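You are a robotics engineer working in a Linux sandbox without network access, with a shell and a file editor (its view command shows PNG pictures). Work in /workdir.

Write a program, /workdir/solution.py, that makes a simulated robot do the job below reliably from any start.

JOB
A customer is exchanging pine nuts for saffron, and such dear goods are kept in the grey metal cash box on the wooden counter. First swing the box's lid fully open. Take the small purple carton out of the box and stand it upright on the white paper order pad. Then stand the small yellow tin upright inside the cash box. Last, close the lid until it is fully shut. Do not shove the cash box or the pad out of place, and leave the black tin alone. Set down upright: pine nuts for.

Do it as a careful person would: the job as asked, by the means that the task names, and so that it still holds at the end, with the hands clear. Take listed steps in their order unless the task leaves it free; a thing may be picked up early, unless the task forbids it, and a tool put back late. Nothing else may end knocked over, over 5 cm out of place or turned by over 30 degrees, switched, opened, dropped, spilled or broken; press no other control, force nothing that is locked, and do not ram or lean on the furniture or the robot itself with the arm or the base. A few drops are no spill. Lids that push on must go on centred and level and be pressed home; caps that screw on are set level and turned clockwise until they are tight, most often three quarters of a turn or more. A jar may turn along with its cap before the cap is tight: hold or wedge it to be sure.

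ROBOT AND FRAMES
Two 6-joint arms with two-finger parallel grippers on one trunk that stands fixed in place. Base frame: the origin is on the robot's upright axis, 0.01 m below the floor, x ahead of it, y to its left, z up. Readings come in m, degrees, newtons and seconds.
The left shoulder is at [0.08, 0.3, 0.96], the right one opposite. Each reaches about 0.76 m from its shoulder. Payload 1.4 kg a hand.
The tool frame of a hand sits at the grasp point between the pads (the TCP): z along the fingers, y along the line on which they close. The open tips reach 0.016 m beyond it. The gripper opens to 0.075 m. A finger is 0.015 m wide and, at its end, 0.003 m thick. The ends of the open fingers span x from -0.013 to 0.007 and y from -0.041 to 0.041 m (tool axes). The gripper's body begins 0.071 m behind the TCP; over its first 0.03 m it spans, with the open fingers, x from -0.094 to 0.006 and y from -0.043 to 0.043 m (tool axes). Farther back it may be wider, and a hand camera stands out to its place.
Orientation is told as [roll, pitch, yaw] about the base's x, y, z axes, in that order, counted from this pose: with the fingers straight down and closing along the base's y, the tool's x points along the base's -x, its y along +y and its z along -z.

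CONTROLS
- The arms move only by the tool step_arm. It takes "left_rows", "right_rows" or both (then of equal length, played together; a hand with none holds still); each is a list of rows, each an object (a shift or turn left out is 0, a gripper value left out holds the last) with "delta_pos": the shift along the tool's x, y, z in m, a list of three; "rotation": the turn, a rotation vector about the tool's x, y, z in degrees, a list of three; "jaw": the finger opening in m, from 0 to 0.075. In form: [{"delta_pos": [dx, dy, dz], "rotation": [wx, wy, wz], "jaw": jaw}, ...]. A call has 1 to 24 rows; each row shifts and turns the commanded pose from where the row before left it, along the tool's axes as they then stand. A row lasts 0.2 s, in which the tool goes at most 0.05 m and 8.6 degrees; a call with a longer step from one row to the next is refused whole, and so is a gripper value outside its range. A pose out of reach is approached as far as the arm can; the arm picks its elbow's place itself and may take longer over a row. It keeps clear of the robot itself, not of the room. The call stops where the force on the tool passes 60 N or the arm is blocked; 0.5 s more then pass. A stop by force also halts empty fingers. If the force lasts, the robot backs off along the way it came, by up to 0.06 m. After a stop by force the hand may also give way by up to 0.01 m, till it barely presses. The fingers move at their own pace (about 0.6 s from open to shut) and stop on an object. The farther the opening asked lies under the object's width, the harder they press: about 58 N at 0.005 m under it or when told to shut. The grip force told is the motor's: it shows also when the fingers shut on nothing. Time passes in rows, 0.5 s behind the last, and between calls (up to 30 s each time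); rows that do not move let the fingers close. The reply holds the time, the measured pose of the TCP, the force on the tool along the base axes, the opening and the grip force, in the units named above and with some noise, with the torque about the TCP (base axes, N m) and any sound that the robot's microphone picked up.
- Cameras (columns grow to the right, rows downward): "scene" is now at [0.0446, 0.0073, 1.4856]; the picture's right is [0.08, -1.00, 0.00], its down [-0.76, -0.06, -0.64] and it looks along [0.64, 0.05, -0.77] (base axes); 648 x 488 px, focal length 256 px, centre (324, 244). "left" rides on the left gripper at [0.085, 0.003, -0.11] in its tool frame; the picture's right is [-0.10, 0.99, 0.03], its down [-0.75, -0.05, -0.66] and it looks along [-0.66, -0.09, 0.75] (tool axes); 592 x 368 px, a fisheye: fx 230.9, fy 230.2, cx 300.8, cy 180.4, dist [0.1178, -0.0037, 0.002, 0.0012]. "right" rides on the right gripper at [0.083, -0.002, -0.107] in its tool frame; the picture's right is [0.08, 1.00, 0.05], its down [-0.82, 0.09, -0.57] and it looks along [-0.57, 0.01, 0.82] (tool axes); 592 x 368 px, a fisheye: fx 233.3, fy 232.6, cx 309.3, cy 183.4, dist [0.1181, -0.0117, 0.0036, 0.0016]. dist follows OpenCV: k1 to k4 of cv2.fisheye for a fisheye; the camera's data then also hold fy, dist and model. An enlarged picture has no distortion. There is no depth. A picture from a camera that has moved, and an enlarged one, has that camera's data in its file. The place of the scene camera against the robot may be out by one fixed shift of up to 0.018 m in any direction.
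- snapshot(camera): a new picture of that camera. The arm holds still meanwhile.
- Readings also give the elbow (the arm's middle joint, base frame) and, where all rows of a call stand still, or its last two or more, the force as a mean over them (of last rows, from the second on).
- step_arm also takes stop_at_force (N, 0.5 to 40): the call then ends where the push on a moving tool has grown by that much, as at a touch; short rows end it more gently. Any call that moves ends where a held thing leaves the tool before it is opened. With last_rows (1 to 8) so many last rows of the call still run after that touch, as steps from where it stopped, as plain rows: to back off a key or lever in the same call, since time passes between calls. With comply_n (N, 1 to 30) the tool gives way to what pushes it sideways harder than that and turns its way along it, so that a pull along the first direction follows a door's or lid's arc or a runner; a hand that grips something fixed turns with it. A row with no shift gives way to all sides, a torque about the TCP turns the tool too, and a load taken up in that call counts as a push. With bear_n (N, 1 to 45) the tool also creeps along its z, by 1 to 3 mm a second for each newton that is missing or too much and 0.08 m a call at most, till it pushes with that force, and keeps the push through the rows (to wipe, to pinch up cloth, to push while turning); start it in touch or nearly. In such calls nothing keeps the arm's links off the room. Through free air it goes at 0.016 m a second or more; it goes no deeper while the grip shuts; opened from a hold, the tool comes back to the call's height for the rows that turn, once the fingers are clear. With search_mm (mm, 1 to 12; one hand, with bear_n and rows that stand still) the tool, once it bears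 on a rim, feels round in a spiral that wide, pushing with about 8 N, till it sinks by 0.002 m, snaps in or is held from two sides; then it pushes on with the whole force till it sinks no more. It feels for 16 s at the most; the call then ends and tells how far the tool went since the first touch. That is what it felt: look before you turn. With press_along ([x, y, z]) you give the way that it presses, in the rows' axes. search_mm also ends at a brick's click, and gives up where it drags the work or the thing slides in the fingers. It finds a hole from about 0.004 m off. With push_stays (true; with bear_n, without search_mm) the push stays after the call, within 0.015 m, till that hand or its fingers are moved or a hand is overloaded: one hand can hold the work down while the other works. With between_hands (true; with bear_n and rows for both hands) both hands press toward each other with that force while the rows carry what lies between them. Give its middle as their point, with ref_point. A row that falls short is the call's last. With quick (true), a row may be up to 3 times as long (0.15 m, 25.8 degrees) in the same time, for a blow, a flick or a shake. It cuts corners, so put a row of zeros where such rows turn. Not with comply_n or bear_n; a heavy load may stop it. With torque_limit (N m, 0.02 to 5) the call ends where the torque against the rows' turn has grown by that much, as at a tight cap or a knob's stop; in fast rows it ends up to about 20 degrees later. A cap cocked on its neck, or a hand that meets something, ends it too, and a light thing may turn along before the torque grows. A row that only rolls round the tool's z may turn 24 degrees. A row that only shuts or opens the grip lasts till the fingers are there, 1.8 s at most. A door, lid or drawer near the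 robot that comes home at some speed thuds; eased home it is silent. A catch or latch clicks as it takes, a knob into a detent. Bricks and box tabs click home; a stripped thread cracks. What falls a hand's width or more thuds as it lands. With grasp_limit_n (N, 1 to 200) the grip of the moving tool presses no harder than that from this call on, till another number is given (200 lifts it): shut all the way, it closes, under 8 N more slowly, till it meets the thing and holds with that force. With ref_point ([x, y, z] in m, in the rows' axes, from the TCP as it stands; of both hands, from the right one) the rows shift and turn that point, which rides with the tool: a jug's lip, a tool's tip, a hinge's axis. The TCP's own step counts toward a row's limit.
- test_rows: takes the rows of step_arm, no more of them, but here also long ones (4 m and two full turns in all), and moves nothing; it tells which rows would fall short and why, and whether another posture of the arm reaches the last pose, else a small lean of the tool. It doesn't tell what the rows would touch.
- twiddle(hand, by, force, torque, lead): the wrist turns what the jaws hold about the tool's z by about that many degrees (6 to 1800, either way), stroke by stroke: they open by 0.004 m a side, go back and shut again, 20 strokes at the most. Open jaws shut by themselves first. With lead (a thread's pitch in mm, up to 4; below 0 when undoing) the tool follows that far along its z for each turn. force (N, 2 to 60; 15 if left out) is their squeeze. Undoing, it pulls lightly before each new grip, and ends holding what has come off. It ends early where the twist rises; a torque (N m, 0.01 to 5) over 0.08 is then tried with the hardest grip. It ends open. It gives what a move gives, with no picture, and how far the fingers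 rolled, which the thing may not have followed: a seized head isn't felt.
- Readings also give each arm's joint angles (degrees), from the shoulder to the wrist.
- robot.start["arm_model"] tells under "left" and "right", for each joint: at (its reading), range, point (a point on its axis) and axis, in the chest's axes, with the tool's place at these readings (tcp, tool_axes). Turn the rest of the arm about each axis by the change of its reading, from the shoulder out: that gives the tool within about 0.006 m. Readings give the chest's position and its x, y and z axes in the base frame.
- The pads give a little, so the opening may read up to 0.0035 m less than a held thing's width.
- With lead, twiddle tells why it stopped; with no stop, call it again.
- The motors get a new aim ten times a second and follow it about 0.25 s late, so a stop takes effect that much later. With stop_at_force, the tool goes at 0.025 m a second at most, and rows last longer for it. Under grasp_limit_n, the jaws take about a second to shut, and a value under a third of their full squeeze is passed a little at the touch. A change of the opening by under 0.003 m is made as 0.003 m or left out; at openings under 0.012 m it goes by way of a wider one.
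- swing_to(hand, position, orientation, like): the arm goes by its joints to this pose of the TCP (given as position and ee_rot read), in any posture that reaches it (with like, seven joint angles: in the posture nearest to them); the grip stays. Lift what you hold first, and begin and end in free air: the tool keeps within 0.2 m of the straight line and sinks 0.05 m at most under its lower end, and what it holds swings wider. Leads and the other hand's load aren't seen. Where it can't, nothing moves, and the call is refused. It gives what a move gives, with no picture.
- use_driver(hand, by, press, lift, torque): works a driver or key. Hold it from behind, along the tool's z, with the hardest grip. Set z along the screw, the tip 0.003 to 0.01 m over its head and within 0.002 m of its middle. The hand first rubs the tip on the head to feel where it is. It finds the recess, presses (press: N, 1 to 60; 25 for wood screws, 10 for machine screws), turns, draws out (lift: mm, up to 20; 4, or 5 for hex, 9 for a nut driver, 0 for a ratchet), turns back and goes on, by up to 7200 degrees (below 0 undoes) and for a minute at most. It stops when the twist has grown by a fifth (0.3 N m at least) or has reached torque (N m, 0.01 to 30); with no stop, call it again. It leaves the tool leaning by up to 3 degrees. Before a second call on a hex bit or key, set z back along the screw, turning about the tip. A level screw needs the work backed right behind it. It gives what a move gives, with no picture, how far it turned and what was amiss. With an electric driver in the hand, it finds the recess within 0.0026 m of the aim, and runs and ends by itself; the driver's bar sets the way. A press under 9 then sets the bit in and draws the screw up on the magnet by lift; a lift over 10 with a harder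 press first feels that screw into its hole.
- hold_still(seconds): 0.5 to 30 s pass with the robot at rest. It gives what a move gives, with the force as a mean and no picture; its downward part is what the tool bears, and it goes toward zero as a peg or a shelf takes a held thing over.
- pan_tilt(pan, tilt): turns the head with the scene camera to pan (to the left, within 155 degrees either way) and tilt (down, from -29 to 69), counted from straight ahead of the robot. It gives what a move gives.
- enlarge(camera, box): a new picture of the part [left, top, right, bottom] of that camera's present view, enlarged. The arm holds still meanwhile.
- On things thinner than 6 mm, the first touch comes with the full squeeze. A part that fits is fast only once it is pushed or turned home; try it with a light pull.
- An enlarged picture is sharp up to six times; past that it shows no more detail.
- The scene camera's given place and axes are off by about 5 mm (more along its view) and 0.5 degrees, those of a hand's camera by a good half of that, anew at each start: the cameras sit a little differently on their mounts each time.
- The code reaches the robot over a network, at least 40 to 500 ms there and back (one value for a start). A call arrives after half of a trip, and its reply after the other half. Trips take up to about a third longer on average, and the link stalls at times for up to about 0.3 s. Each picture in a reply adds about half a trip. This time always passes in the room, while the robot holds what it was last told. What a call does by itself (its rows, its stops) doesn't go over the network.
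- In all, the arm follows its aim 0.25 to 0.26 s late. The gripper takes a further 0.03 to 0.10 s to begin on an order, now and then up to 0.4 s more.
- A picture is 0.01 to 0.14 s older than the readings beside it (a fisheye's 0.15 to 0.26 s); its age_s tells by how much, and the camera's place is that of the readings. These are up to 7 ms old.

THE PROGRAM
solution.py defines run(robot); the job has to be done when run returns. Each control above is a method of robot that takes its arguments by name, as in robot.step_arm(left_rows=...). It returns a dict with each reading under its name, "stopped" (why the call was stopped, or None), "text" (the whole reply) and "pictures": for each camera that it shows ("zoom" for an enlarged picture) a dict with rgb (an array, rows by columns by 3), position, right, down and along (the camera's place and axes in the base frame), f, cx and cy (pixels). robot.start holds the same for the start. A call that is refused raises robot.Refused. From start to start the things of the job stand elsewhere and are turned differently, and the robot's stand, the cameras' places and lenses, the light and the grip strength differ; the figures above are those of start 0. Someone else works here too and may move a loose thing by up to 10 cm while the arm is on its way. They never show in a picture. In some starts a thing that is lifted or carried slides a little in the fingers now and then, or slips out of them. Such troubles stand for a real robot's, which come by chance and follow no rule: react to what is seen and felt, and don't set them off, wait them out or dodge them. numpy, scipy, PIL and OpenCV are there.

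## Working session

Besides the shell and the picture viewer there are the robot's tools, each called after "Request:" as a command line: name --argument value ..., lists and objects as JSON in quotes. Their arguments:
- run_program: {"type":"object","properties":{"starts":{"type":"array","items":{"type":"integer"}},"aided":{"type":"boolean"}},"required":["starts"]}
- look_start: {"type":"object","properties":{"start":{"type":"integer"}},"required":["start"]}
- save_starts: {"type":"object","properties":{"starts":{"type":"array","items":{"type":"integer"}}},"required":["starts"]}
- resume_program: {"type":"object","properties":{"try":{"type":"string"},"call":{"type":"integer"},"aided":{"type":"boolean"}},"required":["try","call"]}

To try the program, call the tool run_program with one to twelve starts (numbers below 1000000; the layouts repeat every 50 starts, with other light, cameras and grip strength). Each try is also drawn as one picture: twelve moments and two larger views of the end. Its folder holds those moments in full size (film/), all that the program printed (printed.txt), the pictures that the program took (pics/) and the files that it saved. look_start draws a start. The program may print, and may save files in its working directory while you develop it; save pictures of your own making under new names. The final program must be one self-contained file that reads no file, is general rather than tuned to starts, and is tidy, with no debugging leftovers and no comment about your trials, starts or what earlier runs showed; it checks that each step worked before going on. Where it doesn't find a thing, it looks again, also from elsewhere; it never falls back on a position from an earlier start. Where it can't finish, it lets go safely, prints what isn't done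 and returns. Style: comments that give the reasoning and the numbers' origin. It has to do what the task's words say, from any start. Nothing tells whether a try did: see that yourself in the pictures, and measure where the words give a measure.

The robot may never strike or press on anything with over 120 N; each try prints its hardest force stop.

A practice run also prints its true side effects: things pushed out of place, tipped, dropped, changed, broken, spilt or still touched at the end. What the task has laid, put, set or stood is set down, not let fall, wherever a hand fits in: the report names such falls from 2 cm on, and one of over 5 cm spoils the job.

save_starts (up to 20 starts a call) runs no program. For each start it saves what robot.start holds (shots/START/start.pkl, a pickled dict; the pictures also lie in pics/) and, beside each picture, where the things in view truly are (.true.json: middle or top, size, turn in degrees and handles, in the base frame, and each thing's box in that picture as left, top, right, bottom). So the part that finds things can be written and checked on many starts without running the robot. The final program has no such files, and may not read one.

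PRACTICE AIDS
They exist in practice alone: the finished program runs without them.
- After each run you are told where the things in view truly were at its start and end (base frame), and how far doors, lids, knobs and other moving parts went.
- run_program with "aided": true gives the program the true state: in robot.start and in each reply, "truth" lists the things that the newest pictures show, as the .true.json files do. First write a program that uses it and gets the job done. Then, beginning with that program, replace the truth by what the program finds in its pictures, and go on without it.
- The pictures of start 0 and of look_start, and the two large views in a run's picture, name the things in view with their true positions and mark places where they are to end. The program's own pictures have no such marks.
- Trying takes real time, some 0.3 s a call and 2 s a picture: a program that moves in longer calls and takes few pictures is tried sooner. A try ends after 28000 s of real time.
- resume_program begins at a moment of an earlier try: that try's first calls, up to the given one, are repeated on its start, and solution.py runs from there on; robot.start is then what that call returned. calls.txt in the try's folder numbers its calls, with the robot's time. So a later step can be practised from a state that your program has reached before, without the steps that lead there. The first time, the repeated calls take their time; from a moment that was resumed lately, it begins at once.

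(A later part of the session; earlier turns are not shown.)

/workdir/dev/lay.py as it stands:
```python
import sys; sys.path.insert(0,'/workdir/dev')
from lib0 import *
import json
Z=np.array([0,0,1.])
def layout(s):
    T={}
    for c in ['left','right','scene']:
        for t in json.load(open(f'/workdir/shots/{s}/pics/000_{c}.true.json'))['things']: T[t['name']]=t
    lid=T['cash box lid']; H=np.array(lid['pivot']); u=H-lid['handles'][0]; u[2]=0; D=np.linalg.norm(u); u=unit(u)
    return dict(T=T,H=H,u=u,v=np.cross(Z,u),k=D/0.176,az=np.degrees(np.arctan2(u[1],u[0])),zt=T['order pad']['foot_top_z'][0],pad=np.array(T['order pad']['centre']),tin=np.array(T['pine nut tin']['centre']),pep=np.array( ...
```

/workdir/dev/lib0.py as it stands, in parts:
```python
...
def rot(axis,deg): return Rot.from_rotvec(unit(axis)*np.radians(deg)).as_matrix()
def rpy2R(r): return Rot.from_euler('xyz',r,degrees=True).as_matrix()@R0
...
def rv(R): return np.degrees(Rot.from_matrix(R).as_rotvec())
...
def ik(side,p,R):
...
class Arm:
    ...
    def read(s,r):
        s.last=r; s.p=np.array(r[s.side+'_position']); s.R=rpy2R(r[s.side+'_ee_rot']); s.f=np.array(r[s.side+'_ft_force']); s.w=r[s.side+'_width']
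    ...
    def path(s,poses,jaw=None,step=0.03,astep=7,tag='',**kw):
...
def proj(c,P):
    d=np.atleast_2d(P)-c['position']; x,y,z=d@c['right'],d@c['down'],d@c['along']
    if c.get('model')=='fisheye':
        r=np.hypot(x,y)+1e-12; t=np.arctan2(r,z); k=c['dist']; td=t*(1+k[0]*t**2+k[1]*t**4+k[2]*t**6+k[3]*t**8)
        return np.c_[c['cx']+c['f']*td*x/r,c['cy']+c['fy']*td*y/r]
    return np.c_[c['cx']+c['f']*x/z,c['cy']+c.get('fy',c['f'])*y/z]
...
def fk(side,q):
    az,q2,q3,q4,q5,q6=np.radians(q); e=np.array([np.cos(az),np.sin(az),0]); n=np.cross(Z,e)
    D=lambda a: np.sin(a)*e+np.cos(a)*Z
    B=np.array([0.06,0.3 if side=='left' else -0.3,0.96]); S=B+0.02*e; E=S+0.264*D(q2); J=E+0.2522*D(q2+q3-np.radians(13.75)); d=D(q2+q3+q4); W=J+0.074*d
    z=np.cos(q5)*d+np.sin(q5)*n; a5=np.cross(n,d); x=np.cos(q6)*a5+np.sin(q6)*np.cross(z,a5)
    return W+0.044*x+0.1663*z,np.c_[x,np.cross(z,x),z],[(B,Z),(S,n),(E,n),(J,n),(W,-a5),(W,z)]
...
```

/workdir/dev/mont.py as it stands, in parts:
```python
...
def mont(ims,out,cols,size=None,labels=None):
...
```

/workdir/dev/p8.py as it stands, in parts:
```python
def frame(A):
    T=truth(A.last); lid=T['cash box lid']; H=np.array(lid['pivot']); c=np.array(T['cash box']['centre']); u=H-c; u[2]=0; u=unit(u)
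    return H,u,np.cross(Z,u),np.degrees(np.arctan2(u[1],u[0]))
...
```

View /workdir/pics/m.png

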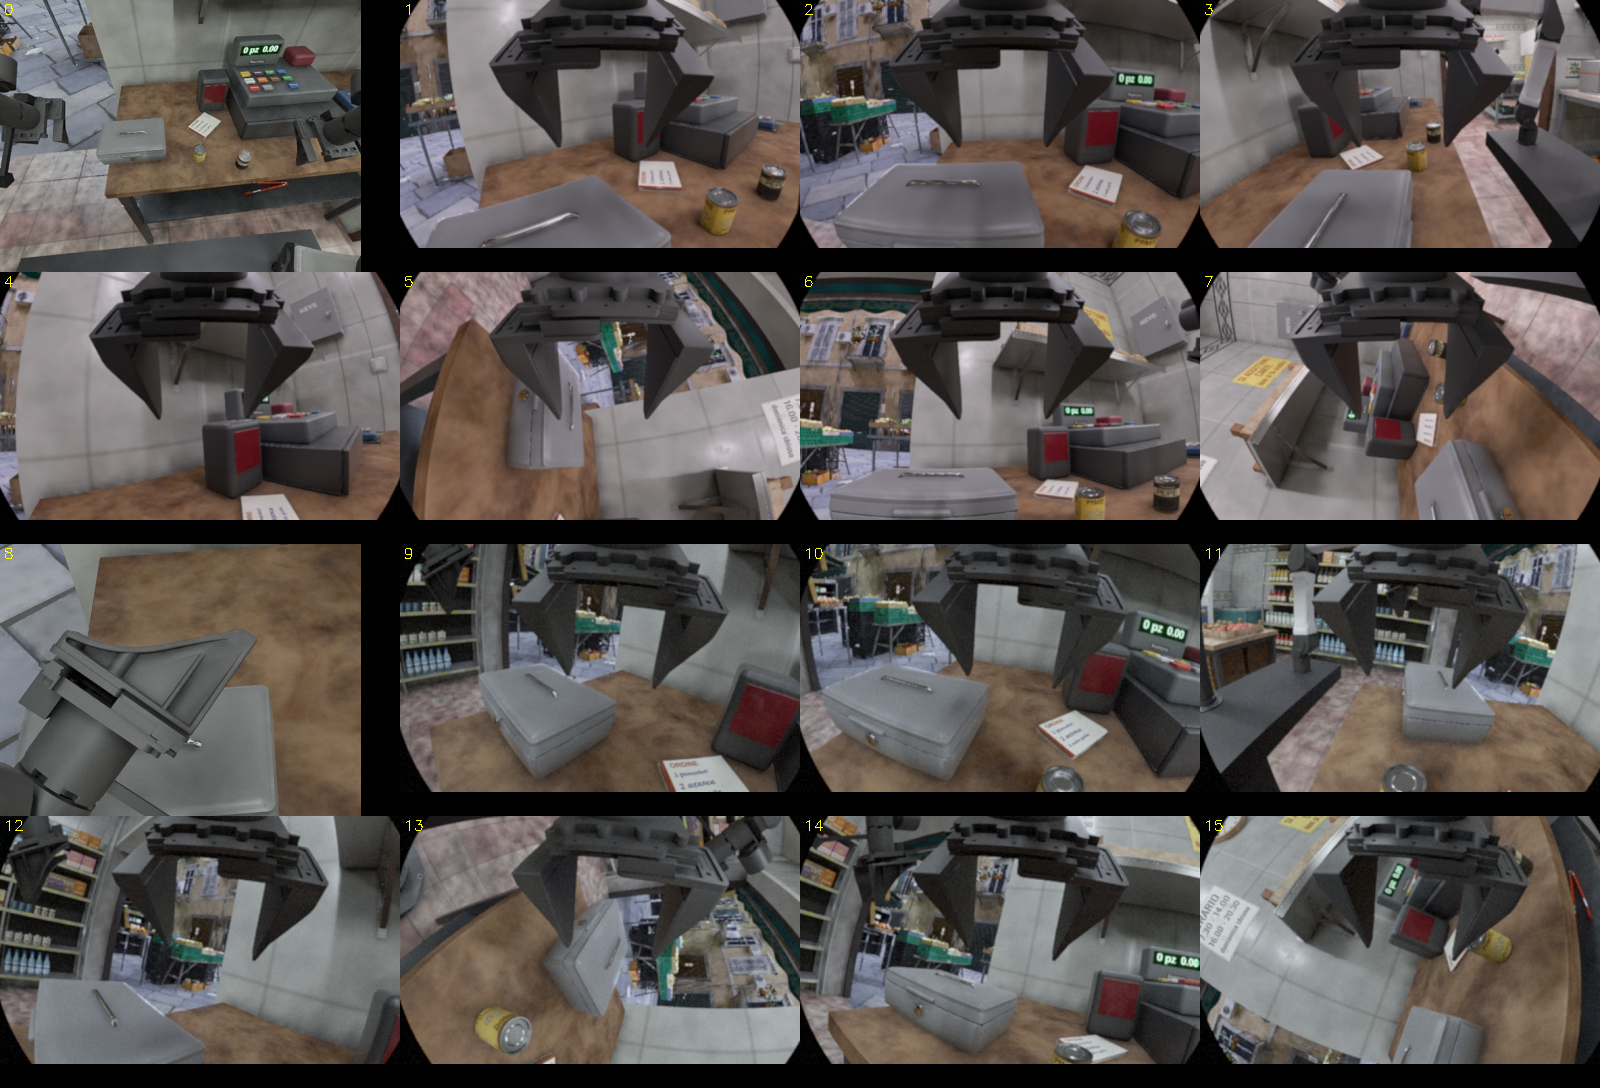

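```bash
cd /workdir; cat > dev/t7.py <<'EOF'
import sys; sys.path.insert(0,'dev')
from lib0 import *
from scipy.optimize import least_squares
np.set_printoptions(precision=2,suppress=True,linewidth=200)
def pts(t):
    c=np.array(t['centre']); s=np.array(t['size'])/2
    if 'tin' in t['name']:
        a=np.linspace(0,6.283,40); return np.vstack([c+np.c_[s[0]*np.cos(a),s[0]*np.sin(a),z*s[2]+0*a] for z in(-1,1)])
    g=np.array([[i,j,k] for i in np.linspace(-1,1,5) for j in np.linspace(-1,1,5) for k in(-1,1)])
    return c+(g*s)@rot(Z,t['yaw']).T
for run in sys.argv[1:]:
  o=pickle.load(open(f'runs/{run}/out.pkl','rb'))
  for side in('left','right'):
    V=[]
    for n,r,c in o:
        if n!='own'+side: continue
        p=np.array(r[side+'_position']);R=rpy2R(r[side+'_ee_rot']); q=ik(side,p,R)
        C=np.c_[c['right'],c['down'],c['along']]
        obs=[(pts(t),np.array(t['box'])) for t in r['truth'] if t['name'] in('order pad','pine nut tin','pepper tin') and 'box' in t]
        V.append((q,R.T@(np.array(c['position'])-p),R.T@C,c,obs,p,R))
    def pose(x,w):
        q=w[0]; p,R,ax=fk(side,q); G=p-0.12*R[:,2]-0.035*R[:,0]
        tau=np.array([np.cross(G-o_,-Z)@a for o_,a in ax])
        return fk(side,q+x[:6]+tau*np.r_[0,x[12],x[13],x[14],x[14],x[14]])[:2]
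    def res(x,fl):
        out=[]
        for w in V:
            p,R=pose(x,w); C=R@w[2]@Rot.from_rotvec(np.radians(x[6:9])).as_matrix()
            c=dict(w[3],position=p+R@(w[1]+x[9:12]/1000),right=C[:,0],down=C[:,1],along=C[:,2])
            for P,b in w[4]:
                uv=proj(c,P); m=np.r_[uv.min(0),uv.max(0)]
                if b[0]>30 and b[1]>2 and b[2]<560 and b[3]<365: out.append(m-b)
        return np.r_[np.concatenate(out),x[:6]/3,x[6:9]/0.3,x[9:12]/2,x[12:]/(10 if fl else 1e-3)]
    for fl in(0,1):
        s=least_squares(res,np.zeros(15),args=(fl,),loss='soft_l1'); r=s.fun[:-15]
        print(run,side,'n',len(r),'med',np.median(abs(res(np.zeros(15),0)[:-15])).round(1),'->',np.median(abs(r)).round(2),np.percentile(abs(r),80).round(2),s.x)
    for w in V:
        p,R=pose(s.x,w); print('    dp',((p-w[5])*1000).round(0),'dR',rv(R@w[6].T).round(1),'tool',rv(w[6].T@R).round(1),len(w[4]))
EOF
python dev/t7.py 022_start3 022_start14
```

```text
Traceback (most recent call last):
  File "/workdir/dev/t7.py", line 35, in <module>
    s=least_squares(res,np.zeros(15),args=(fl,),loss='soft_l1'); r=s.fun[:-15]
  File "/workdir/dev/t7.py", line 33, in res
    return np.r_[np.concatenate(out),x[:6]/3,x[6:9]/0.3,x[9:12]/2,x[12:]/(10 if fl else 1e-3)]
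                 ~~~~~~~~~~~~~~^^^^^
ValueError: need at least one array to concatenate
```

```bash
cd /workdir; python - <<'EOF'
import pickle
for run in ('022_start3','022_start14'):
  o=pickle.load(open(f'runs/{run}/out.pkl','rb'))
  for n,r,c in o[1:]:
    print(n,[(t['name'][:9],t.get('box')) for t in r['truth'] if 'register' not in t['name']])
print(o[1][1]['truth'][1]); print({k:v for k,v in o[1][2].items() if k!='rgb'})
EOF
ls runs/022_start3/pics | head -12
```

```text
ownleft [('cash box ', None), ('saffron c', None), ('order pad', None), ('pine nut ', None), ('cash box', None), ('pepper ti', None)]
ownleft [('cash box ', None), ('saffron c', None), ('order pad', None), ('pine nut ', None), ('cash box', None), ('pepper ti', None)]
ownleft [('cash box ', None), ('saffron c', None), ('order pad', None), ('pine nut ', None), ('cash box', None), ('pepper ti', None)]
ownleft [('cash box ', None), ('saffron c', None), ('order pad', None), ('pine nut ', None), ('pepper ti', None), ('cash box', None)]
ownleft [('cash box ', None), ('saffron c', None), ('order pad', None), ('pine nut ', None), ('pepper ti', None), ('cash box', None)]
ownleft [('cash box ', None), ('saffron c', None), ('order pad', None), ('pine nut ', None), ('pepper ti', None), ('cash box', None)]
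ownleft [('cash box ', None), ('saffron c', None), ('order pad', None), ('pine nut ', None), ('pepper ti', None), ('cash box', None)]
side [('cash box ', None), ('saffron c', None), ('order pad', None), ('pine nut ', None), ('pepper ti', None), ('cash box', None)]
ownright [('cash box ', None), ('order pad', None), ('pine nut ', None), ('cash box', None), ('pepper ti', None)]
ownright [('cash box ', None), ('order pad', None), ('pine nut ', None), ('cash box', None), ('pepper ti', None)]
ownright [('cash box ', None), ('order pad', None), ('pine nut ', None), ('pepper ti', None), ('cash box', None)]
ownright [('cash box ', None), ('order pad', None), ('pine nut ', None), ('cash box', None), ('pepper ti', None)]
ownright [('cash box ', None), ('order pad', None), ('pine nut ', None), ('pepper ti', None), ('cash box', None)]
ownright [('cash box ', None), ('saffron c', None), ('order pad', None), ('pine nut ', None), ('pepper ti', None), ('cash box', None)]
ownright [('cash box ', None), ('saffron c', None), ('order pad', None), ('pine nut ', None), ('pepper ti', None), ('cash box', None)]
ownleft [('cash box ', None), ('saffron c', None), ('order pad', None), ('pine nut ', None), ('cash box', None), ('pepper ti', None)]
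ownleft [('cash box ', None), ('saffron c', None), ('order pad', None), ('pine nut ', None), ('cash box', None), ('pepper ti', None)]
ownleft [('cash box ', None), ('saffron c', None), ('order pad', None), ('pine nut ', None), ('pepper ti', None), ('cash box', None)]
ownleft [('cash box ', None), ('saffron c', None), ('order pad', None), ('pine nut ', None), ('cash box', None), ('pepper ti', None)]
ownleft [('cash box ', None), ('saffron c', None), ('order pad', None), ('pine nut ', None), ('pepper ti', None), ('cash box', None)]
ownleft [('cash box ', None), ('saffron c', None), ('order pad', None), ('pine nut ', None), ('pepper ti', None), ('cash box', None)]
ownleft [('cash box ', None), ('saffron c', None), ('order pad', None), ('pine nut ', None), ('pepper ti', None), ('cash box', None)]
side [('cash box ', None), ('saffron c', None), ('order pad', None), ('pine nut ', None), ('pepper ti', None), ('cash box', None)]
ownright [('cash box ', None), ('order pad', None), ('pine nut ', None), ('cash box', None), ('pepper ti', None)]
ownright [('cash box ', None), ('order pad', None), ('pine nut ', None), ('cash box', None), ('pepper ti', None)]
ownright [('cash box ', None), ('order pad', None), ('pine nut ', None), ('cash box', None), ('pepper ti', None)]
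ownright [('cash box ', None), ('order pad', None), ('pine nut ', None), ('cash box', None), ('pepper ti', None)]
ownright [('cash box ', None), ('order pad', None), ('pine nut ', None), ('cash box', None), ('pepper ti', None)]
ownright [('cash box ', None), ('saffron c', None), ('order pad', None), ('pine nut ', None), ('cash box', None), ('pepper ti', None)]
ownright [('cash box ', None), ('saffron c', None), ('order pad', None), ('pine nut ', None), ('cash box', None), ('pepper ti', None)]
{'name': 'saffron carton', 'centre': [0.536, -0.038, 0.931], 'size': [0.063, 0.033, 0.057], 'yaw': 95.0, 'tilt': 0, 'foot_top_z': [0.902, 0.96]}
{'position': array([0.3732, 0.1269, 1.1002]), 'right': array([0.5932, 0.803 , 0.0579]), 'down': array([ 0.2383, -0.2437,  0.9402]), 'along': array([ 0.769 , -0.5439, -0.3359]), 'f': 262.7, 'cx': 281.6, 'cy': 180.7, 'fy': 261.9, 'dist': array([ 0.089 , -0.0165,  0.0021,  0.0004]), 'model': 'fisheye', 'age_s': 0.202}
000_left.json
000_left.png
000_right.json
000_right.png
000_scene.json
000_scene.png
005_scene.json
005_scene.png
007_left.json
007_left.png
009_left.json
009_left.png
```

```bash
cd /workdir; cat dev/mont.py; cat > dev/t8.py <<'EOF'
import sys; sys.path.insert(0,'dev')
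from lay import *
from mont import *
ims=[]
for s in range(50):
    c=pickle.load(open(f'shots/{s}/start.pkl','rb'))['pictures']['scene']
    T={t['name']:t for t in json.load(open(f'shots/{s}/pics/000_scene.true.json'))['things']}
    b=np.array([T[n]['box'] for n in('cash box','cash box lid','order pad','pine nut tin') if n in T and 'box' in T[n]])
    x0=b[:,0].min()-15; w=max(b[:,2].max()+45-x0,180); y0=(b[:,1].min()+b[:,3].max())//2-w*3//10
    ims.append(c['rgb'][y0:y0+w*6//10,x0:x0+w,::-1].copy())
mont(ims,'pics/m.png',7,(270,162),list(range(50)))
EOF
python dev/t8.py
```

```text
import sys,cv2,numpy as np
def mont(ims,out,cols,size=None,labels=None):
    ims=[cv2.imread(i) if isinstance(i,str) else i for i in ims]
    if size is None: size=(ims[0].shape[1],ims[0].shape[0])
    L=[]
    for k,i in enumerate(ims):
        s=min(size[0]/i.shape[1],size[1]/i.shape[0])
        j=cv2.resize(i,(int(i.shape[1]*s),int(i.shape[0]*s)),interpolation=cv2.INTER_AREA if s<1 else cv2.INTER_CUBIC)
        c=np.zeros((size[1],size[0],3),np.uint8); c[:j.shape[0],:j.shape[1]]=j
        if labels: cv2.putText(c,str(labels[k]),(3,14),0,0.5,(0,255,255),1)
        L.append(c)
    while len(L)%cols: L.append(np.zeros_like(L[0]))
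    cv2.imwrite(out,np.vstack([np.hstack(L[r:r+cols]) for r in range(0,len(L),cols)]))
if __name__=='__main__':
    out,cols,w,h=sys.argv[1:5]; f=sys.argv[5:]
    mont(f,out,int(cols),(int(w),int(h)),[x.split('/')[1][-8:]+' '+x.split('/')[-1][:-4] for x in f])
```

View /workdir/pics/m.png

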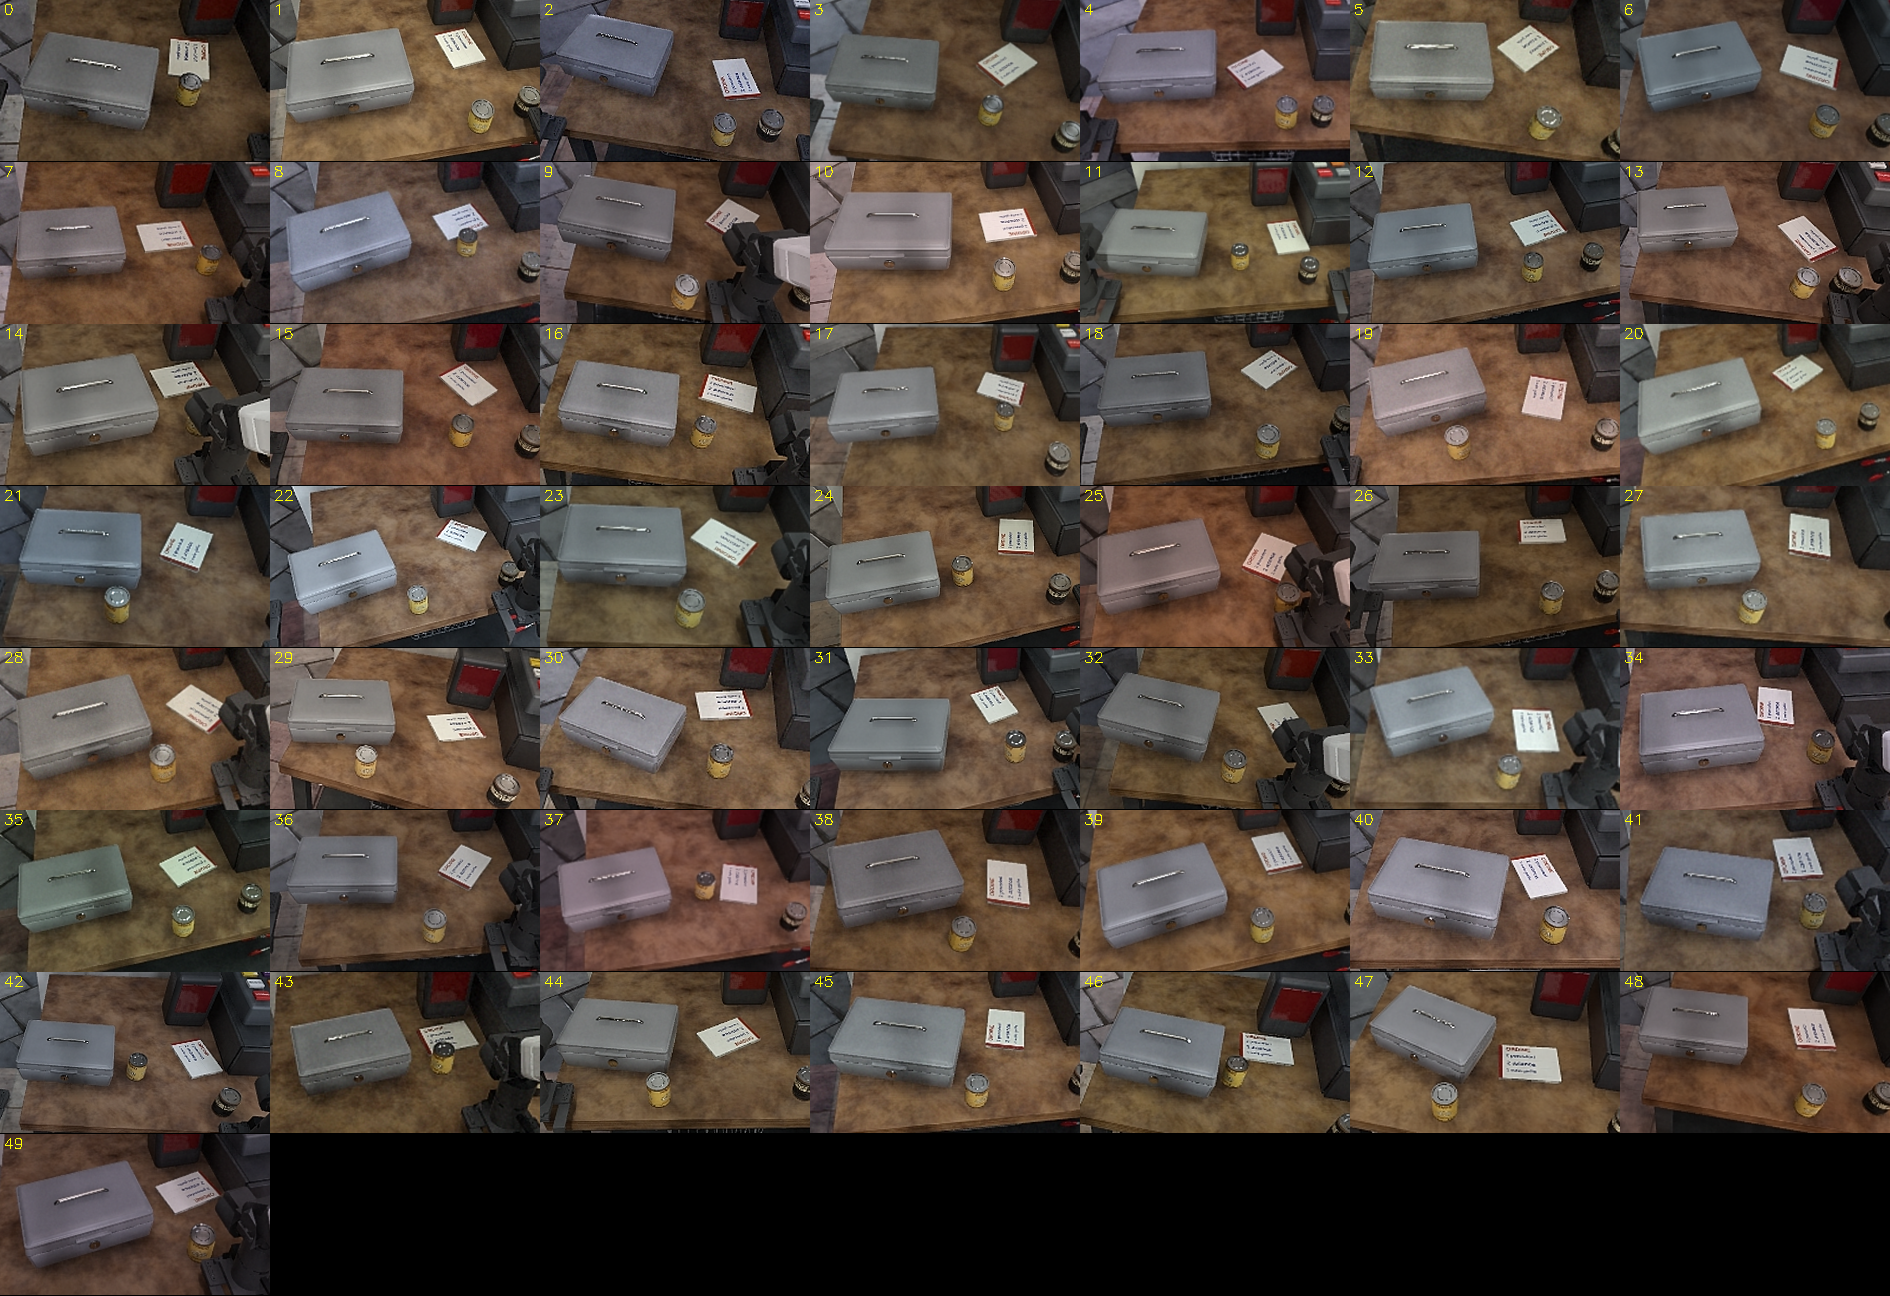

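```bash
cd /workdir; cat > dev/t9.py <<'EOF'
import sys; sys.path.insert(0,'dev')
from lay import *
import cv2
np.set_printoptions(precision=2,suppress=True,linewidth=200)
def chroma(rgb):
    g=np.log(cv2.GaussianBlur(rgb.astype(np.float32),(0,0),0.7)+6)
    return np.dstack([g[...,0]-g[...,1],g[...,1]-g[...,2],g.mean(2)])
def mode(x,start,bw):
    m=np.array(start,float)
    for b in (bw*3,bw*2,bw*2,bw,bw,bw,bw):
        w=np.exp(-((x-m)**2).sum(1)/(2*b*b)); m=w@x/w.sum()
    return m
rows=[]
for s in range(50):
    c=pickle.load(open(f'shots/{s}/start.pkl','rb'))['pictures']['scene']; l=layout(s)
    T={t['name']:t for t in json.load(open(f'shots/{s}/pics/000_scene.true.json'))['things']}
    C=chroma(c['rgb']); grey=mode(C[::3,::3,:2].reshape(-1,2),(0,0),0.04)
    def crop(n,x0,y0,x1,y1):
        if 'box' not in T.get(n,{}): return np.full((4,3),np.nan)
        b=T[n]['box'];w,h=b[2]-b[0],b[3]-b[1]; return C[int(b[1]+y0*h):int(b[1]+y1*h)+1,int(b[0]+x0*w):int(b[0]+x1*w)+1].reshape(-1,3)
    box=np.median(crop('cash box lid',.3,.2,.7,.8),0); pad=np.median(crop('order pad',.3,.3,.7,.7),0); tin=np.median(crop('pine nut tin',.3,.6,.6,.85),0)
    P=np.array([l['H']+a*l['u']+b*l['v'] for a in np.linspace(0.12,0.16,5) for b in np.linspace(-0.1,0,9)]+[l['H']+a*l['u']+b*l['v'] for a in np.linspace(-0.21,-0.19,5) for b in np.linspace(-0.3,0,19)]); P[:,2]=l['zt']; uv=proj(c,P).astype(int); W=C[uv[:,1],uv[:,0]]; wood=np.median(W,0)
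    g=np.r_[grey,wood[2]]
    rows.append(np.r_[grey,box-g,pad-g,tin-g,wood-g,1.48*np.median(abs(W-wood),0),tin-wood])
rows=np.array(rows)
print('grey2 | box3 | pad3 | tin3 | wood3 | wood sd3 | tin-wood')
for p in(0,6,50,94,100): print(p,np.nanpercentile(rows,p,axis=0))
o=pickle.load(open('runs/020_start0/out.pkl','rb'))
for i,(x,y) in((0,(325,345)),(1,(592-160,368-270))):
    C=chroma(o[i][2]['rgb']); print(np.percentile(C[y-15:y+15,x-20:x+20].reshape(-1,3),[10,50,90],axis=0))
EOF
python dev/t9.py
```

```text
grey2 | box3 | pad3 | tin3 | wood3 | wood sd3 | tin-wood
0 [-0.1  -0.13 -0.03 -0.06  0.23 -0.03 -0.01  0.63  0.09  0.33 -0.22  0.18  0.2   0.    0.02  0.02  0.08 -0.15  0.08 -0.22]
6 [-0.07 -0.07 -0.03 -0.04  0.29 -0.03  0.    0.67  0.12  0.43  0.07  0.2   0.23  0.    0.02  0.02  0.08 -0.12  0.16  0.07]
50 [ 0.01 -0.   -0.02 -0.02  0.39 -0.01  0.02  0.84  0.16  0.54  0.31  0.24  0.3   0.    0.02  0.03  0.12 -0.08  0.25  0.31]
94 [ 0.1   0.07 -0.01 -0.01  0.52  0.01  0.04  0.94  0.21  0.69  0.47  0.29  0.37  0.    0.04  0.05  0.19 -0.02  0.37  0.47]
100 [ 0.17  0.09 -0.   -0.01  0.57  0.02  0.05  0.96  0.25  0.74  0.54  0.3   0.4   0.    0.05  0.07  0.27  0.01  0.45  0.54]
[[ 0.29 -0.47  3.32]
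 [ 0.43 -0.29  3.6 ]
 [ 0.57  0.07  3.85]]
[[ 0.25 -0.62  3.56]
 [ 0.45 -0.47  3.84]
 [ 0.55  0.01  4.13]]
```

```bash
mkdir -p /workdir/src; cd /workdir; cat > src/a_base.py <<'EOF'
import cv2
import numpy as np
from scipy.ndimage import gaussian_filter1d, map_coordinates
from scipy.optimize import least_squares
from scipy.spatial.transform import Rotation

UP = np.array([0.0, 0.0, 1.0])


class Failure(Exception):
    """A step that cannot be finished."""


# ---------------------------------------------------------------- geometry

def unit(vector):
    vector = np.asarray(vector, float)
    return vector / np.linalg.norm(vector)


def turn(axis, degrees):
    return Rotation.from_rotvec(unit(axis) * degrees, degrees=True).as_matrix()


def rotvec(matrix):
    return Rotation.from_matrix(matrix).as_rotvec(degrees=True)


def from_rotvec(degrees):
    return Rotation.from_rotvec(degrees, degrees=True).as_matrix()


def level(heading):
    """The level unit vector with this heading (degrees left of straight ahead)."""
    return turn(UP, heading)[:, 0]


def heading_of(vector):
    return np.degrees(np.arctan2(vector[1], vector[0]))


def wrap(degrees, period=360):
    return (degrees + period / 2) % period - period / 2


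def ramp(values, zero, one):
    return np.clip((values - zero) / (one - zero), 0, 1)


EOF
cat > src/b_see.py <<'EOF'
# ---------------------------------------------------------------- pictures

def densest(samples, start, width):
    """The densest spot of a cloud of samples near start (mean shift)."""
    spot = np.array(start, float)
    for factor in (3, 2, 2, 1, 1, 1, 1):
        weight = np.exp(-0.5 * (((samples - spot) / (factor * width)) ** 2).sum(1)) + 1e-30
        spot = weight @ samples / weight.sum()
    return spot


class View:
    """A picture with its camera and with colours that the light does not change.

    red = ln(R/G) and yellow = ln(G/B) are counted from the picture's commonest
    tint, which is the grey of wall, box and robot. On that scale the wood lies
    near (0.24, 0.30), the tin's label near (0.16, 0.6) and the carton near
    (0.43, -0.4).
    """

    def __init__(self, picture, whole=None):
        self.picture = picture
        self.eye = np.array(picture["position"], float)
        self.axes = np.column_stack([picture[name] for name in ("right", "down", "along")])
        # The offset of 6 grey levels keeps the grain of dark parts from looking coloured.
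        log = np.log(cv2.GaussianBlur(picture["rgb"].astype(np.float32), (0, 0), 0.7) + 6)
        tint = log[..., :2] - log[..., 1:]
        self.grey = whole.grey if whole else densest(tint[::3, ::3][log[::3, ::3, 1] > 3], (0, 0), 0.04)
        self.red, self.yellow = np.moveaxis(tint - self.grey, 2, 0)
        self.wood = ramp(np.minimum(self.red / 0.24, self.yellow / 0.30), 0.15, 0.75)
        self.light = log.mean(2)
        wooden = self.light[self.wood > 0.9]
        self.light -= np.percentile(wooden if wooden.size else self.light, 60)

    def pixels(self, points):
        camera = self.picture
        x, y, z = np.moveaxis((points - self.eye) @ self.axes, -1, 0)
        if camera.get("model") == "fisheye":
            radius = np.hypot(x, y) + 1e-12
            angle = np.arctan2(radius, z)
            scale = angle * np.polyval([*camera["dist"][::-1], 1], angle ** 2) / radius
        else:
            scale = 1 / np.maximum(z, 1e-3)
        return camera["cx"] + camera["f"] * x * scale, camera["cy"] + camera.get("fy", camera["f"]) * y * scale

    def sample(self, image, points, outside=0.0):
        columns, rows = self.pixels(points)
        return map_coordinates(image, [rows, columns], order=1, cval=outside)


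class Screen:
    """The plane through a point that faces an eye; outlines are compared on it, in metres."""

    def __init__(self, eye, point):
        self.eye, self.point = eye, point
        self.distance = np.linalg.norm(point - eye)
        self.normal = unit(point - eye)
        across = unit(np.cross(self.normal, UP))
        self.axes = np.array([across, np.cross(across, self.normal)])

    def flat(self, points):
        rays = points - self.eye
        return rays @ self.axes.T * (self.distance / (rays @ self.normal))[..., None]

    def solid(self, flat):
        return self.point + flat @ self.axes

    def hull(self, points):
        flat = self.flat(points)
        return flat[cv2.convexHull(flat.astype(np.float32), returnPoints=False)[:, 0]]


def along_outline(polygon, count):
    """Evenly spaced points on a counter-clockwise polygon, and the outward normals there."""
    sides = np.roll(polygon, -1, 0) - polygon
    lengths = np.linalg.norm(sides, axis=1) + 1e-12
    ends = np.cumsum(lengths)
    at = (np.arange(count) + 0.5) / count * ends[-1]
    side = np.searchsorted(ends, at)
    forward = sides[side] / lengths[side, None]
    points = polygon[side] + forward * (at - ends[side] + lengths[side])[:, None]
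    return points, forward[:, ::-1] * [1, -1]


def beyond_outline(polygon, points):
    """Signed distance of points from a counter-clockwise polygon (outside is positive)."""
    sides = np.roll(polygon, -1, 0) - polygon
    offsets = points[:, None] - polygon
    share = np.clip((offsets * sides).sum(2) / ((sides ** 2).sum(1) + 1e-18), 0, 1)
    gaps = np.linalg.norm(offsets - share[..., None] * sides, axis=2)
    outward = np.sign(offsets[..., 0] * sides[:, 1] - offsets[..., 1] * sides[:, 0])
    return (gaps * outward)[np.arange(len(points)), gaps.argmin(1)]


def rounded_rectangle(half_x, half_y, radius, height):
    angles = np.radians([corner + step for corner in (0, 90, 180, 270) for step in (1, 30, 60, 89)])
    cos, sin = np.cos(angles), np.sin(angles)
    return np.column_stack([np.sign(cos) * (half_x - radius) + radius * cos,
                            np.sign(sin) * (half_y - radius) + radius * sin,
                            np.full(len(angles), height)])


# ---------------------------------------------------------------- things

class Thing:
    """An upright thing: the middle of its foot, its heading and its size against the usual one.

    A kind of thing gives its shape and its colour. The usual sizes only start
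    the fit; place, heading and size all come from the pictures.
    """

    headings = (0,)
    least_score = 0.4

    def __init__(self, foot, heading=0.0, scale=1.0):
        self.foot, self.heading, self.scale = np.array(foot, float), heading, scale

    def moved(self, shift):
        return type(self)(self.foot + shift, self.heading, self.scale)

    def at(self, local):
        """A point of the usual-size shape in the base frame."""
        return self.foot + self.scale * np.asarray(local) @ turn(UP, self.heading).T

    @property
    def height(self):
        return self.size[2] * self.scale

    @property
    def middle(self):
        return self.foot + UP * self.height / 2

    def corners(self):
        x, y, z = self.size
        return self.at([(i * x / 2, j * y / 2, k * z) for i in (-1, 1) for j in (-1, 1) for k in (0, 1)])

    def outline(self, screen):
        return screen.hull(self.corners())

    def best_shift(self, view, image, directions, reach):
        """Slide the outline along two directions to where it is fullest of the thing's colour."""
        screen = Screen(view.eye, self.middle)
        rim, normals = along_outline(self.outline(screen), 36)
        step = min(self.size[:2]) / 12
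        centre = rim.mean(0)
        inside = screen.solid(np.vstack([rim - step * normals, (rim[::2] + centre) / 2]))
        outside = screen.solid(rim + 1.5 * step * normals)
        steps = np.arange(-(reach // step), reach // step + 1) * step
        shifts = np.stack(np.meshgrid(steps, steps), -1).reshape(-1, 2) @ directions
        scores = (view.sample(image, inside + shifts[:, None]).mean(1)
                  - view.sample(image, outside + shifts[:, None]).mean(1))
        return scores.max(), self.moved(shifts[scores.argmax()])

    def edges(self, view, image, reach):
        """Points in space on the rays where the thing's colour ends, near its outline."""
        screen = Screen(view.eye, self.middle)
        rim, normals = along_outline(self.outline(screen), 120)
        offsets = np.linspace(-1.5, 1.5, 61) * reach
        lines = rim[:, None] + offsets[:, None] * normals[:, None]
        profiles = view.sample(image, screen.solid(lines), outside=np.nan)
        seen = ~np.isnan(profiles).any(1)
        profiles = gaussian_filter1d(np.nan_to_num(profiles), 0.7, axis=0, mode="wrap")
        fall = -gaussian_filter1d(profiles, 2.5, axis=1, order=1, mode="nearest")
        best = (fall * np.exp(-0.5 * (offsets / (1.5 * reach)) ** 2)).argmax(1)
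        before = np.arange(len(offsets)) < best[:, None]
        drop = (profiles * before).max(1) - np.where(before, 1, profiles).min(1)
        return screen.solid(lines[np.arange(len(rim)), best][seen & (drop > 0.45)])

    def fitted(self, view, image, freedom):
        """Fit the outline to the colour's edges.

        freedom is how far x, y, z, heading and scale may plausibly be off.
        Returns the fitted thing and the share of its outline that was seen.
        """
        start, freedom = np.array([*self.foot, self.heading, self.scale]), np.array(freedom)
        screen = Screen(view.eye, self.middle)
        noise = max(0.0006, 0.5 * screen.distance / view.picture["f"])

        def varied(change):
            values = start + change * freedom
            return type(self)(values[:3], *values[3:])

        def misfit(change):
            gaps = beyond_outline(varied(change).outline(screen), edges) / noise
            # Stray edges count little (Cauchy), and neighbouring points err together (0.3).
            return np.r_[0.3 * np.sign(gaps) * np.sqrt(np.log1p((gaps / slack) ** 2)) * slack, change]

        change = np.zeros(5)
        for part in (1, 0.7, 0.4, 0.3):
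            reach = max(part * min(self.size[:2]) / 6, 2.5 * noise)
            slack = max(1, reach / noise / 4)
            edges = screen.flat(varied(change).edges(view, image, reach))
            if len(edges) < 15:
                return self, 0.0
            change = least_squares(misfit, change, diff_step=1e-3, max_nfev=15).x
        gaps = beyond_outline(varied(change).outline(screen), edges)
        return varied(change), (abs(gaps) < 3 * noise).sum() / 120


class Box(Thing):
    """The shut cash box. Its own x runs from the lock to the hinge, its y to the left."""

    name = "cash box"
    size = (0.166, 0.254, 0.087)
    headings = range(-45, 46, 5)

    def corners(self):
        x, y, z = self.size
        return self.at(np.vstack([rounded_rectangle(x / 2, y / 2, 0.008, 0.001),
                                  rounded_rectangle(x / 2, y / 2, 0.008, z - 0.010),
                                  rounded_rectangle(x / 2 - 0.009, y / 2 - 0.009, 0.008, z)]))

    @staticmethod
    def colour(view):
        return (1 - view.wood) * ramp(view.light, -0.55, -0.25)


class Pad(Thing):
    name = "order pad"
    size = (0.090, 0.127, 0.008)
    headings = range(-90, 90, 10)

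    @staticmethod
    def colour(view):
        """White paper, or the red strip that binds it."""
        return np.maximum(ramp(view.light, 0.15, 0.65) * (1 - view.wood), ramp(view.red - view.yellow, 0.2, 0.5))


class Carton(Thing):
    name = "purple carton"
    size = (0.035, 0.066, 0.060)
    headings = range(-90, 90, 15)

    @staticmethod
    def colour(view):
        return ramp(np.minimum(view.red, -view.yellow), 0.05, 0.25) * ramp(view.red, 0.95, 0.75)


class Tin(Thing):
    name = "yellow tin"
    size = (0.046, 0.046, 0.0595)

    @staticmethod
    def colour(view):
        return ramp(view.yellow - 1.25 * np.maximum(view.red, 0.1), 0.1, 0.35)

    def outline(self, screen):
        """The near side of the label; the metal top and rims have no colour of their own."""
        radius, towards = self.size[0] * self.scale / 2, screen.eye - self.foot
        spread = np.arccos(min(radius / np.hypot(*towards[:2]), 0.9))
        angles = np.arctan2(towards[1], towards[0]) + np.linspace(-spread, spread, 15)
        arc = self.foot + radius * np.column_stack([np.cos(angles), np.sin(angles), 0 * angles])
        return screen.flat(np.vstack([arc + 0.07 * self.height * UP, arc[::-1] + 0.93 * self.height * UP]))


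class BlackTin(Thing):
    name = "black tin"
    size = Tin.size

    @staticmethod
    def colour(view):
        return (1 - view.wood) * ramp(view.light, 0.9, 0.3)

    def corners(self):
        radius = self.size[0] / 2
        return self.at(np.vstack([rounded_rectangle(radius, radius, radius, z) for z in (0, self.size[2])]))


def search(view, kind, spots, reach):
    """The best match for a kind of thing that stands within reach of one of the spots, or None."""
    image = kind.colour(view)
    score, thing = max((kind(spot, heading).best_shift(view, image, np.eye(3)[:2], reach)
                        for spot in spots for heading in kind.headings), key=lambda match: match[0])
    search.score = score
    return thing if score > kind.least_score else None


EOF
cat > dev/see.py <<'EOF'
import sys,pickle,json; sys.path.insert(0,'/workdir/dev')
from lay import layout
from mont import mont
exec(open('/workdir/src/a_base.py').read()+open('/workdir/src/b_see.py').read())
np.set_printoptions(precision=2,suppress=True,linewidth=220)
def true_things(T):
    o={}
    for n,K,d in(('cash box',Box,90),('order pad',Pad,90),('pine nut tin',Tin,0),('pepper tin',BlackTin,0),('saffron carton',Carton,90)):
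        if n in T:
            t=T[n]; o[K]=K([*t['centre'][:2],t['foot_top_z'][0]],wrap(t['yaw']+d,180),sum(t['size'])/sum(K.size) if K is not Box else t['size'][0]/0.254)
    return o
def draw(view,things,im=None,col=(0,255,0),k=1,pts=None):
    if im is None: im=cv2.resize((255*(view.picture['rgb'][:,:,::-1]/255.)**0.75).astype(np.uint8),None,fx=k,fy=k,interpolation=cv2.INTER_CUBIC)
    for t in things:
        if t is None: continue
        s=Screen(view.eye,t.middle); P=s.solid(along_outline(t.outline(s),200)[0]); uv=(np.array(view.pixels(P)).T+0.5)*k-0.5
        cv2.polylines(im,[np.int32(np.clip(uv,-9999,9999)*16)],True,col,1,cv2.LINE_AA,4)
    if pts is not None:
        for p in (np.array(view.pixels(pts)).T+0.5)*k-0.5: cv2.circle(im,tuple(np.int32(p*16)),16,(0,0,255),-1,cv2.LINE_AA,4)
    return im
EOF
cat > dev/t10.py <<'EOF'
from see import *
import time
spots=[(x,y,0.9) for x in np.arange(0.33,0.8,0.12) for y in np.arange(-0.5,0.3,0.12)]
for s in range(int(sys.argv[1]),50,2):
    v=View(pickle.load(open(f'shots/{s}/start.pkl','rb'))['pictures']['scene']); TT=true_things(layout(s)['T']); line=f'{s:2d}'; t0=time.time(); off=None
    for K in(Box,Pad,Tin,BlackTin):
        K.least_score=0
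        t=search(v,K,spots,0.06); sc=search.score; t,share=t.fitted(v,K.colour(v),(0.02,0.02,1e-5,10,0.04)); d=(t.foot-TT[K].foot)[:2]*1000
        if off is None: off=d; e=d
        else: e=d-off
        line+=f' | {sc:.2f} {share:.2f} {e[0]:4.0f} {e[1]:4.0f}'+(f' {wrap(t.heading-TT[K].heading,180):4.1f}' if len(K.headings)>1 else '')+f' {t.scale/TT[K].scale:.2f}'
    print(line,f'{time.time()-t0:.0f}s')
EOF
python dev/t10.py 0 > /tmp/a & python dev/t10.py 1 > /tmp/b; wait; sort -n /tmp/a /tmp/b
```

```text
 0 | 0.80 0.82   15   -3 -0.2 0.99 | 0.85 0.72   -8    2  0.5 1.01 | 0.81 0.78   -4    2 1.06 | 0.39 0.47  297  145 1.02 3s
 1 | 0.82 0.80    0   15 -0.2 0.97 | 0.86 1.00   -5    5  0.3 0.95 | 0.68 0.77   -3    5 1.03 | 0.48 0.48  -25  115 0.99 3s
 2 | 0.73 0.70   -1    6 -0.5 0.99 | 0.95 1.00    0   -6  0.3 0.99 | 0.62 0.74   -7   -5 1.02 | 0.66 0.98   -3   -8 0.97 3s
 3 | 0.61 0.65   -7    4  0.4 0.97 | 0.84 0.74    5   -0 -0.1 0.98 | 0.76 0.78   -2    5 1.04 | 0.53 0.78    4    5 0.95 4s
 4 | 0.77 0.77   15    5 -0.3 0.99 | 0.94 0.97    1   -2 -1.1 1.00 | 0.79 0.78   -6   -3 1.03 | 0.70 0.81    1   -7 0.96 3s
 5 | 0.89 0.97  -15    7 -0.5 0.97 | 0.95 0.75   -3    4  0.3 0.98 | 0.72 0.76   -3    4 1.00 | 0.65 0.82    4    4 0.93 3s
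 6 | 0.89 0.91    8    3  0.0 1.02 | 0.97 1.00    0   -9 -0.5 1.02 | 0.52 0.74   -7   -7 0.98 | 0.40 0.64   -2  -14 0.95 4s
 7 | 0.64 0.82    4   -2 -0.7 0.97 | 0.93 0.83   -3    5 -0.1 0.97 | 0.82 0.79   -6    6 1.04 | 0.37 0.26  -42   84 1.02 3s
 8 | 0.70 0.72   12   -5  0.7 0.99 | 0.90 0.90    2    5  0.4 0.95 | 0.55 0.74   -1    1 1.00 | 0.50 0.73    3    0 0.97 3s
 9 | 0.71 0.66   -3  -13  0.1 0.97 | 0.68 0.68   -4    6 -1.6 0.96 | 0.54 0.68   -4    6 1.01 | 0.42 0.47  101  284 1.01 4s
10 | 0.78 0.78    7    6  0.3 0.96 | 0.98 0.96    1    6  0.5 0.97 | 0.74 0.77    0    4 1.05 | 0.56 0.67   12  152 0.99 3s
11 | 0.80 0.70    5   14  0.5 0.97 | 0.96 1.00   -5   -1  0.4 0.97 | 0.70 0.76   -6   -1 1.04 | 0.48 0.79   -0   -2 0.92 4s
12 | 0.73 0.80   13    3 -0.3 0.99 | 0.91 1.00   -1    2  0.9 0.96 | 0.70 0.74   -5    1 1.03 | 0.43 0.41  -88 -155 1.02 4s
13 | 0.71 0.73  -12   -2  0.3 0.98 | 0.94 1.00   -1    1  0.1 0.97 | 0.62 0.73   -3    2 0.98 | 0.41 0.52    1    1 0.99 3s
14 | 0.86 0.94    3   -1  0.0 0.99 | 0.87 1.00    0    3  0.7 0.95 | 0.12 0.00  -32   12 0.98 | 0.39 0.47   92  454 0.99 3s
15 | 0.68 0.71    9   -9  0.7 0.98 | 0.93 1.00   -1    4  0.3 0.98 | 0.66 0.73   -3    4 0.94 | 0.55 0.74    1    2 0.94 3s
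16 | 0.98 0.97    3    9 -0.3 0.99 | 0.92 0.97   -1   -3  0.6 0.99 | 0.65 0.70   -7   -1 1.04 | 0.40 0.59  117  170 1.04 3s
17 | 0.69 0.68   -4    3  0.0 0.98 | 0.93 1.00    0   10 -0.4 0.95 | 0.48 0.72   -6    7 1.01 | 0.54 0.83    1    6 0.95 3s
18 | 0.72 0.72    6  -10  0.2 0.99 | 0.97 1.00   -2   -1  0.0 0.99 | 0.78 0.78  -11    1 1.03 | 0.49 0.52  -36  175 0.99 3s
19 | 0.62 0.88   -5   -2  0.0 0.98 | 0.96 0.74   -2    1  0.2 1.00 | 0.61 0.71   -4    0 1.00 | 0.52 0.82    1    0 0.94 3s
20 | 0.80 0.78   11    1 -0.2 0.99 | 0.96 0.83    2   -9 -0.1 0.98 | 0.60 0.68   -7   -1 1.06 | 0.42 0.42  -17  119 1.03 3s
21 | 0.71 0.78  -11    0 -0.4 0.97 | 0.91 0.72    6    4 -0.5 0.98 | 0.46 0.50   -2    6 0.99 | 0.39 0.49  203  290 1.02 3s
22 | 0.67 0.75   -4   -1  0.2 0.98 | 0.88 1.00   -7    5  0.9 0.93 | 0.62 0.72   -3    1 1.03 | 0.47 0.48  -25  243 1.02 2s
23 | 0.74 0.76    5    5  0.0 0.97 | 0.89 0.97    3   10 -0.9 0.96 | 0.77 0.78   -4    3 1.00 | 0.58 0.65    6  266 0.93 3s
24 | 0.69 0.78    6    1  0.9 0.97 | 0.84 0.97    2    6  0.6 0.97 | 0.51 0.65   -0    5 0.96 | 0.46 0.82    3    4 0.94 3s
25 | 0.67 0.80  -12   -2  0.0 0.97 | 0.90 0.91   -0    3  0.4 0.96 | 0.43 0.43   -4    3 0.99 | 0.42 0.47  114  273 1.01 3s
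26 | 0.70 0.72  -21   -4  0.0 0.94 | 0.89 0.87   -7    8  1.7 0.96 | 0.73 0.75   -1    6 0.99 | 0.53 0.82    7    8 0.91 3s
28 | 0.74 0.75   -6   -0  0.4 0.99 | 0.86 0.84    0   -0 -0.5 0.99 | 0.48 0.65   -5    1 0.95 | 0.43 0.50   27  235 0.97 3s
30 | 0.70 0.97    7    3  0.5 0.99 | 0.94 0.97   -1   -2  0.4 0.98 | 0.64 0.75   -6   -3 1.01 | 0.55 0.74   -1   -6 0.96 3s
32 | 0.75 0.72   -6    2  0.7 0.95 | 0.61 0.47 -103 -104 -32.3 1.01 | 0.62 0.78   -1    4 0.96 | 0.45 0.44   74  204 0.98 3s
34 | 0.77 0.93    3   11 -0.3 0.99 | 0.87 0.95   -1    2  0.6 0.97 | 0.54 0.77   -6    3 0.93 | 0.35 0.44  188  516 0.96 3s
36 | 0.69 0.70    4    6  0.6 0.99 | 0.88 0.96   -1   -2 -0.1 0.98 | 0.46 0.63   -7    2 0.99 | 0.43 0.50  -22  194 1.00 3s
38 | 0.88 0.87   -8   11 -0.3 0.98 | 0.94 0.98    0   -1  0.9 0.97 | 0.78 0.75   -3   -1 1.05 | 0.49 0.46  -67 -176 0.99 3s
40 | 0.97 0.97    8   -2  0.0 1.00 | 0.90 0.93   -3   -1 -0.8 0.98 | 0.79 0.78   -6   -0 0.99 | 0.60 0.74   -2   -3 0.96 3s
42 | 0.65 0.72    5   -1 -1.3 0.97 | 0.87 1.00   -8    6 -0.9 0.96 | 0.39 0.51   -5    7 0.98 | 0.44 0.72   -3    7 0.93 3s
44 | 0.80 0.72    2   -3 -0.4 0.97 | 0.97 0.82   -1    0  0.1 0.97 | 0.67 0.77   -4   -3 1.02 | 0.52 0.78    5   -3 0.95 3s
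46 | 0.78 0.81    2    0 -0.4 0.95 | 0.88 0.93   -4    7  0.1 0.96 | 0.81 0.85   -7    6 1.02 | 0.36 0.37  -35  -69 0.98 3s
48 | 0.60 0.71    1  -11 -0.3 0.96 | 0.89 0.98   -4    5 -1.0 0.95 | 0.75 0.76   -5    7 1.02 | 0.43 0.38  -82 -182 1.00 3sTraceback (most recent call last):
  File "/workdir/dev/t10.py", line 8, in <module>
    t=search(v,K,spots,0.06); sc=search.score; t,share=t.fitted(v,K.colour(v),(0.02,0.02,1e-5,10,0.04)); d=(t.foot-TT[K].foot)[:2]*1000
                                                                                                                   ~~^^^
KeyError: <class 'see.Box'>
```

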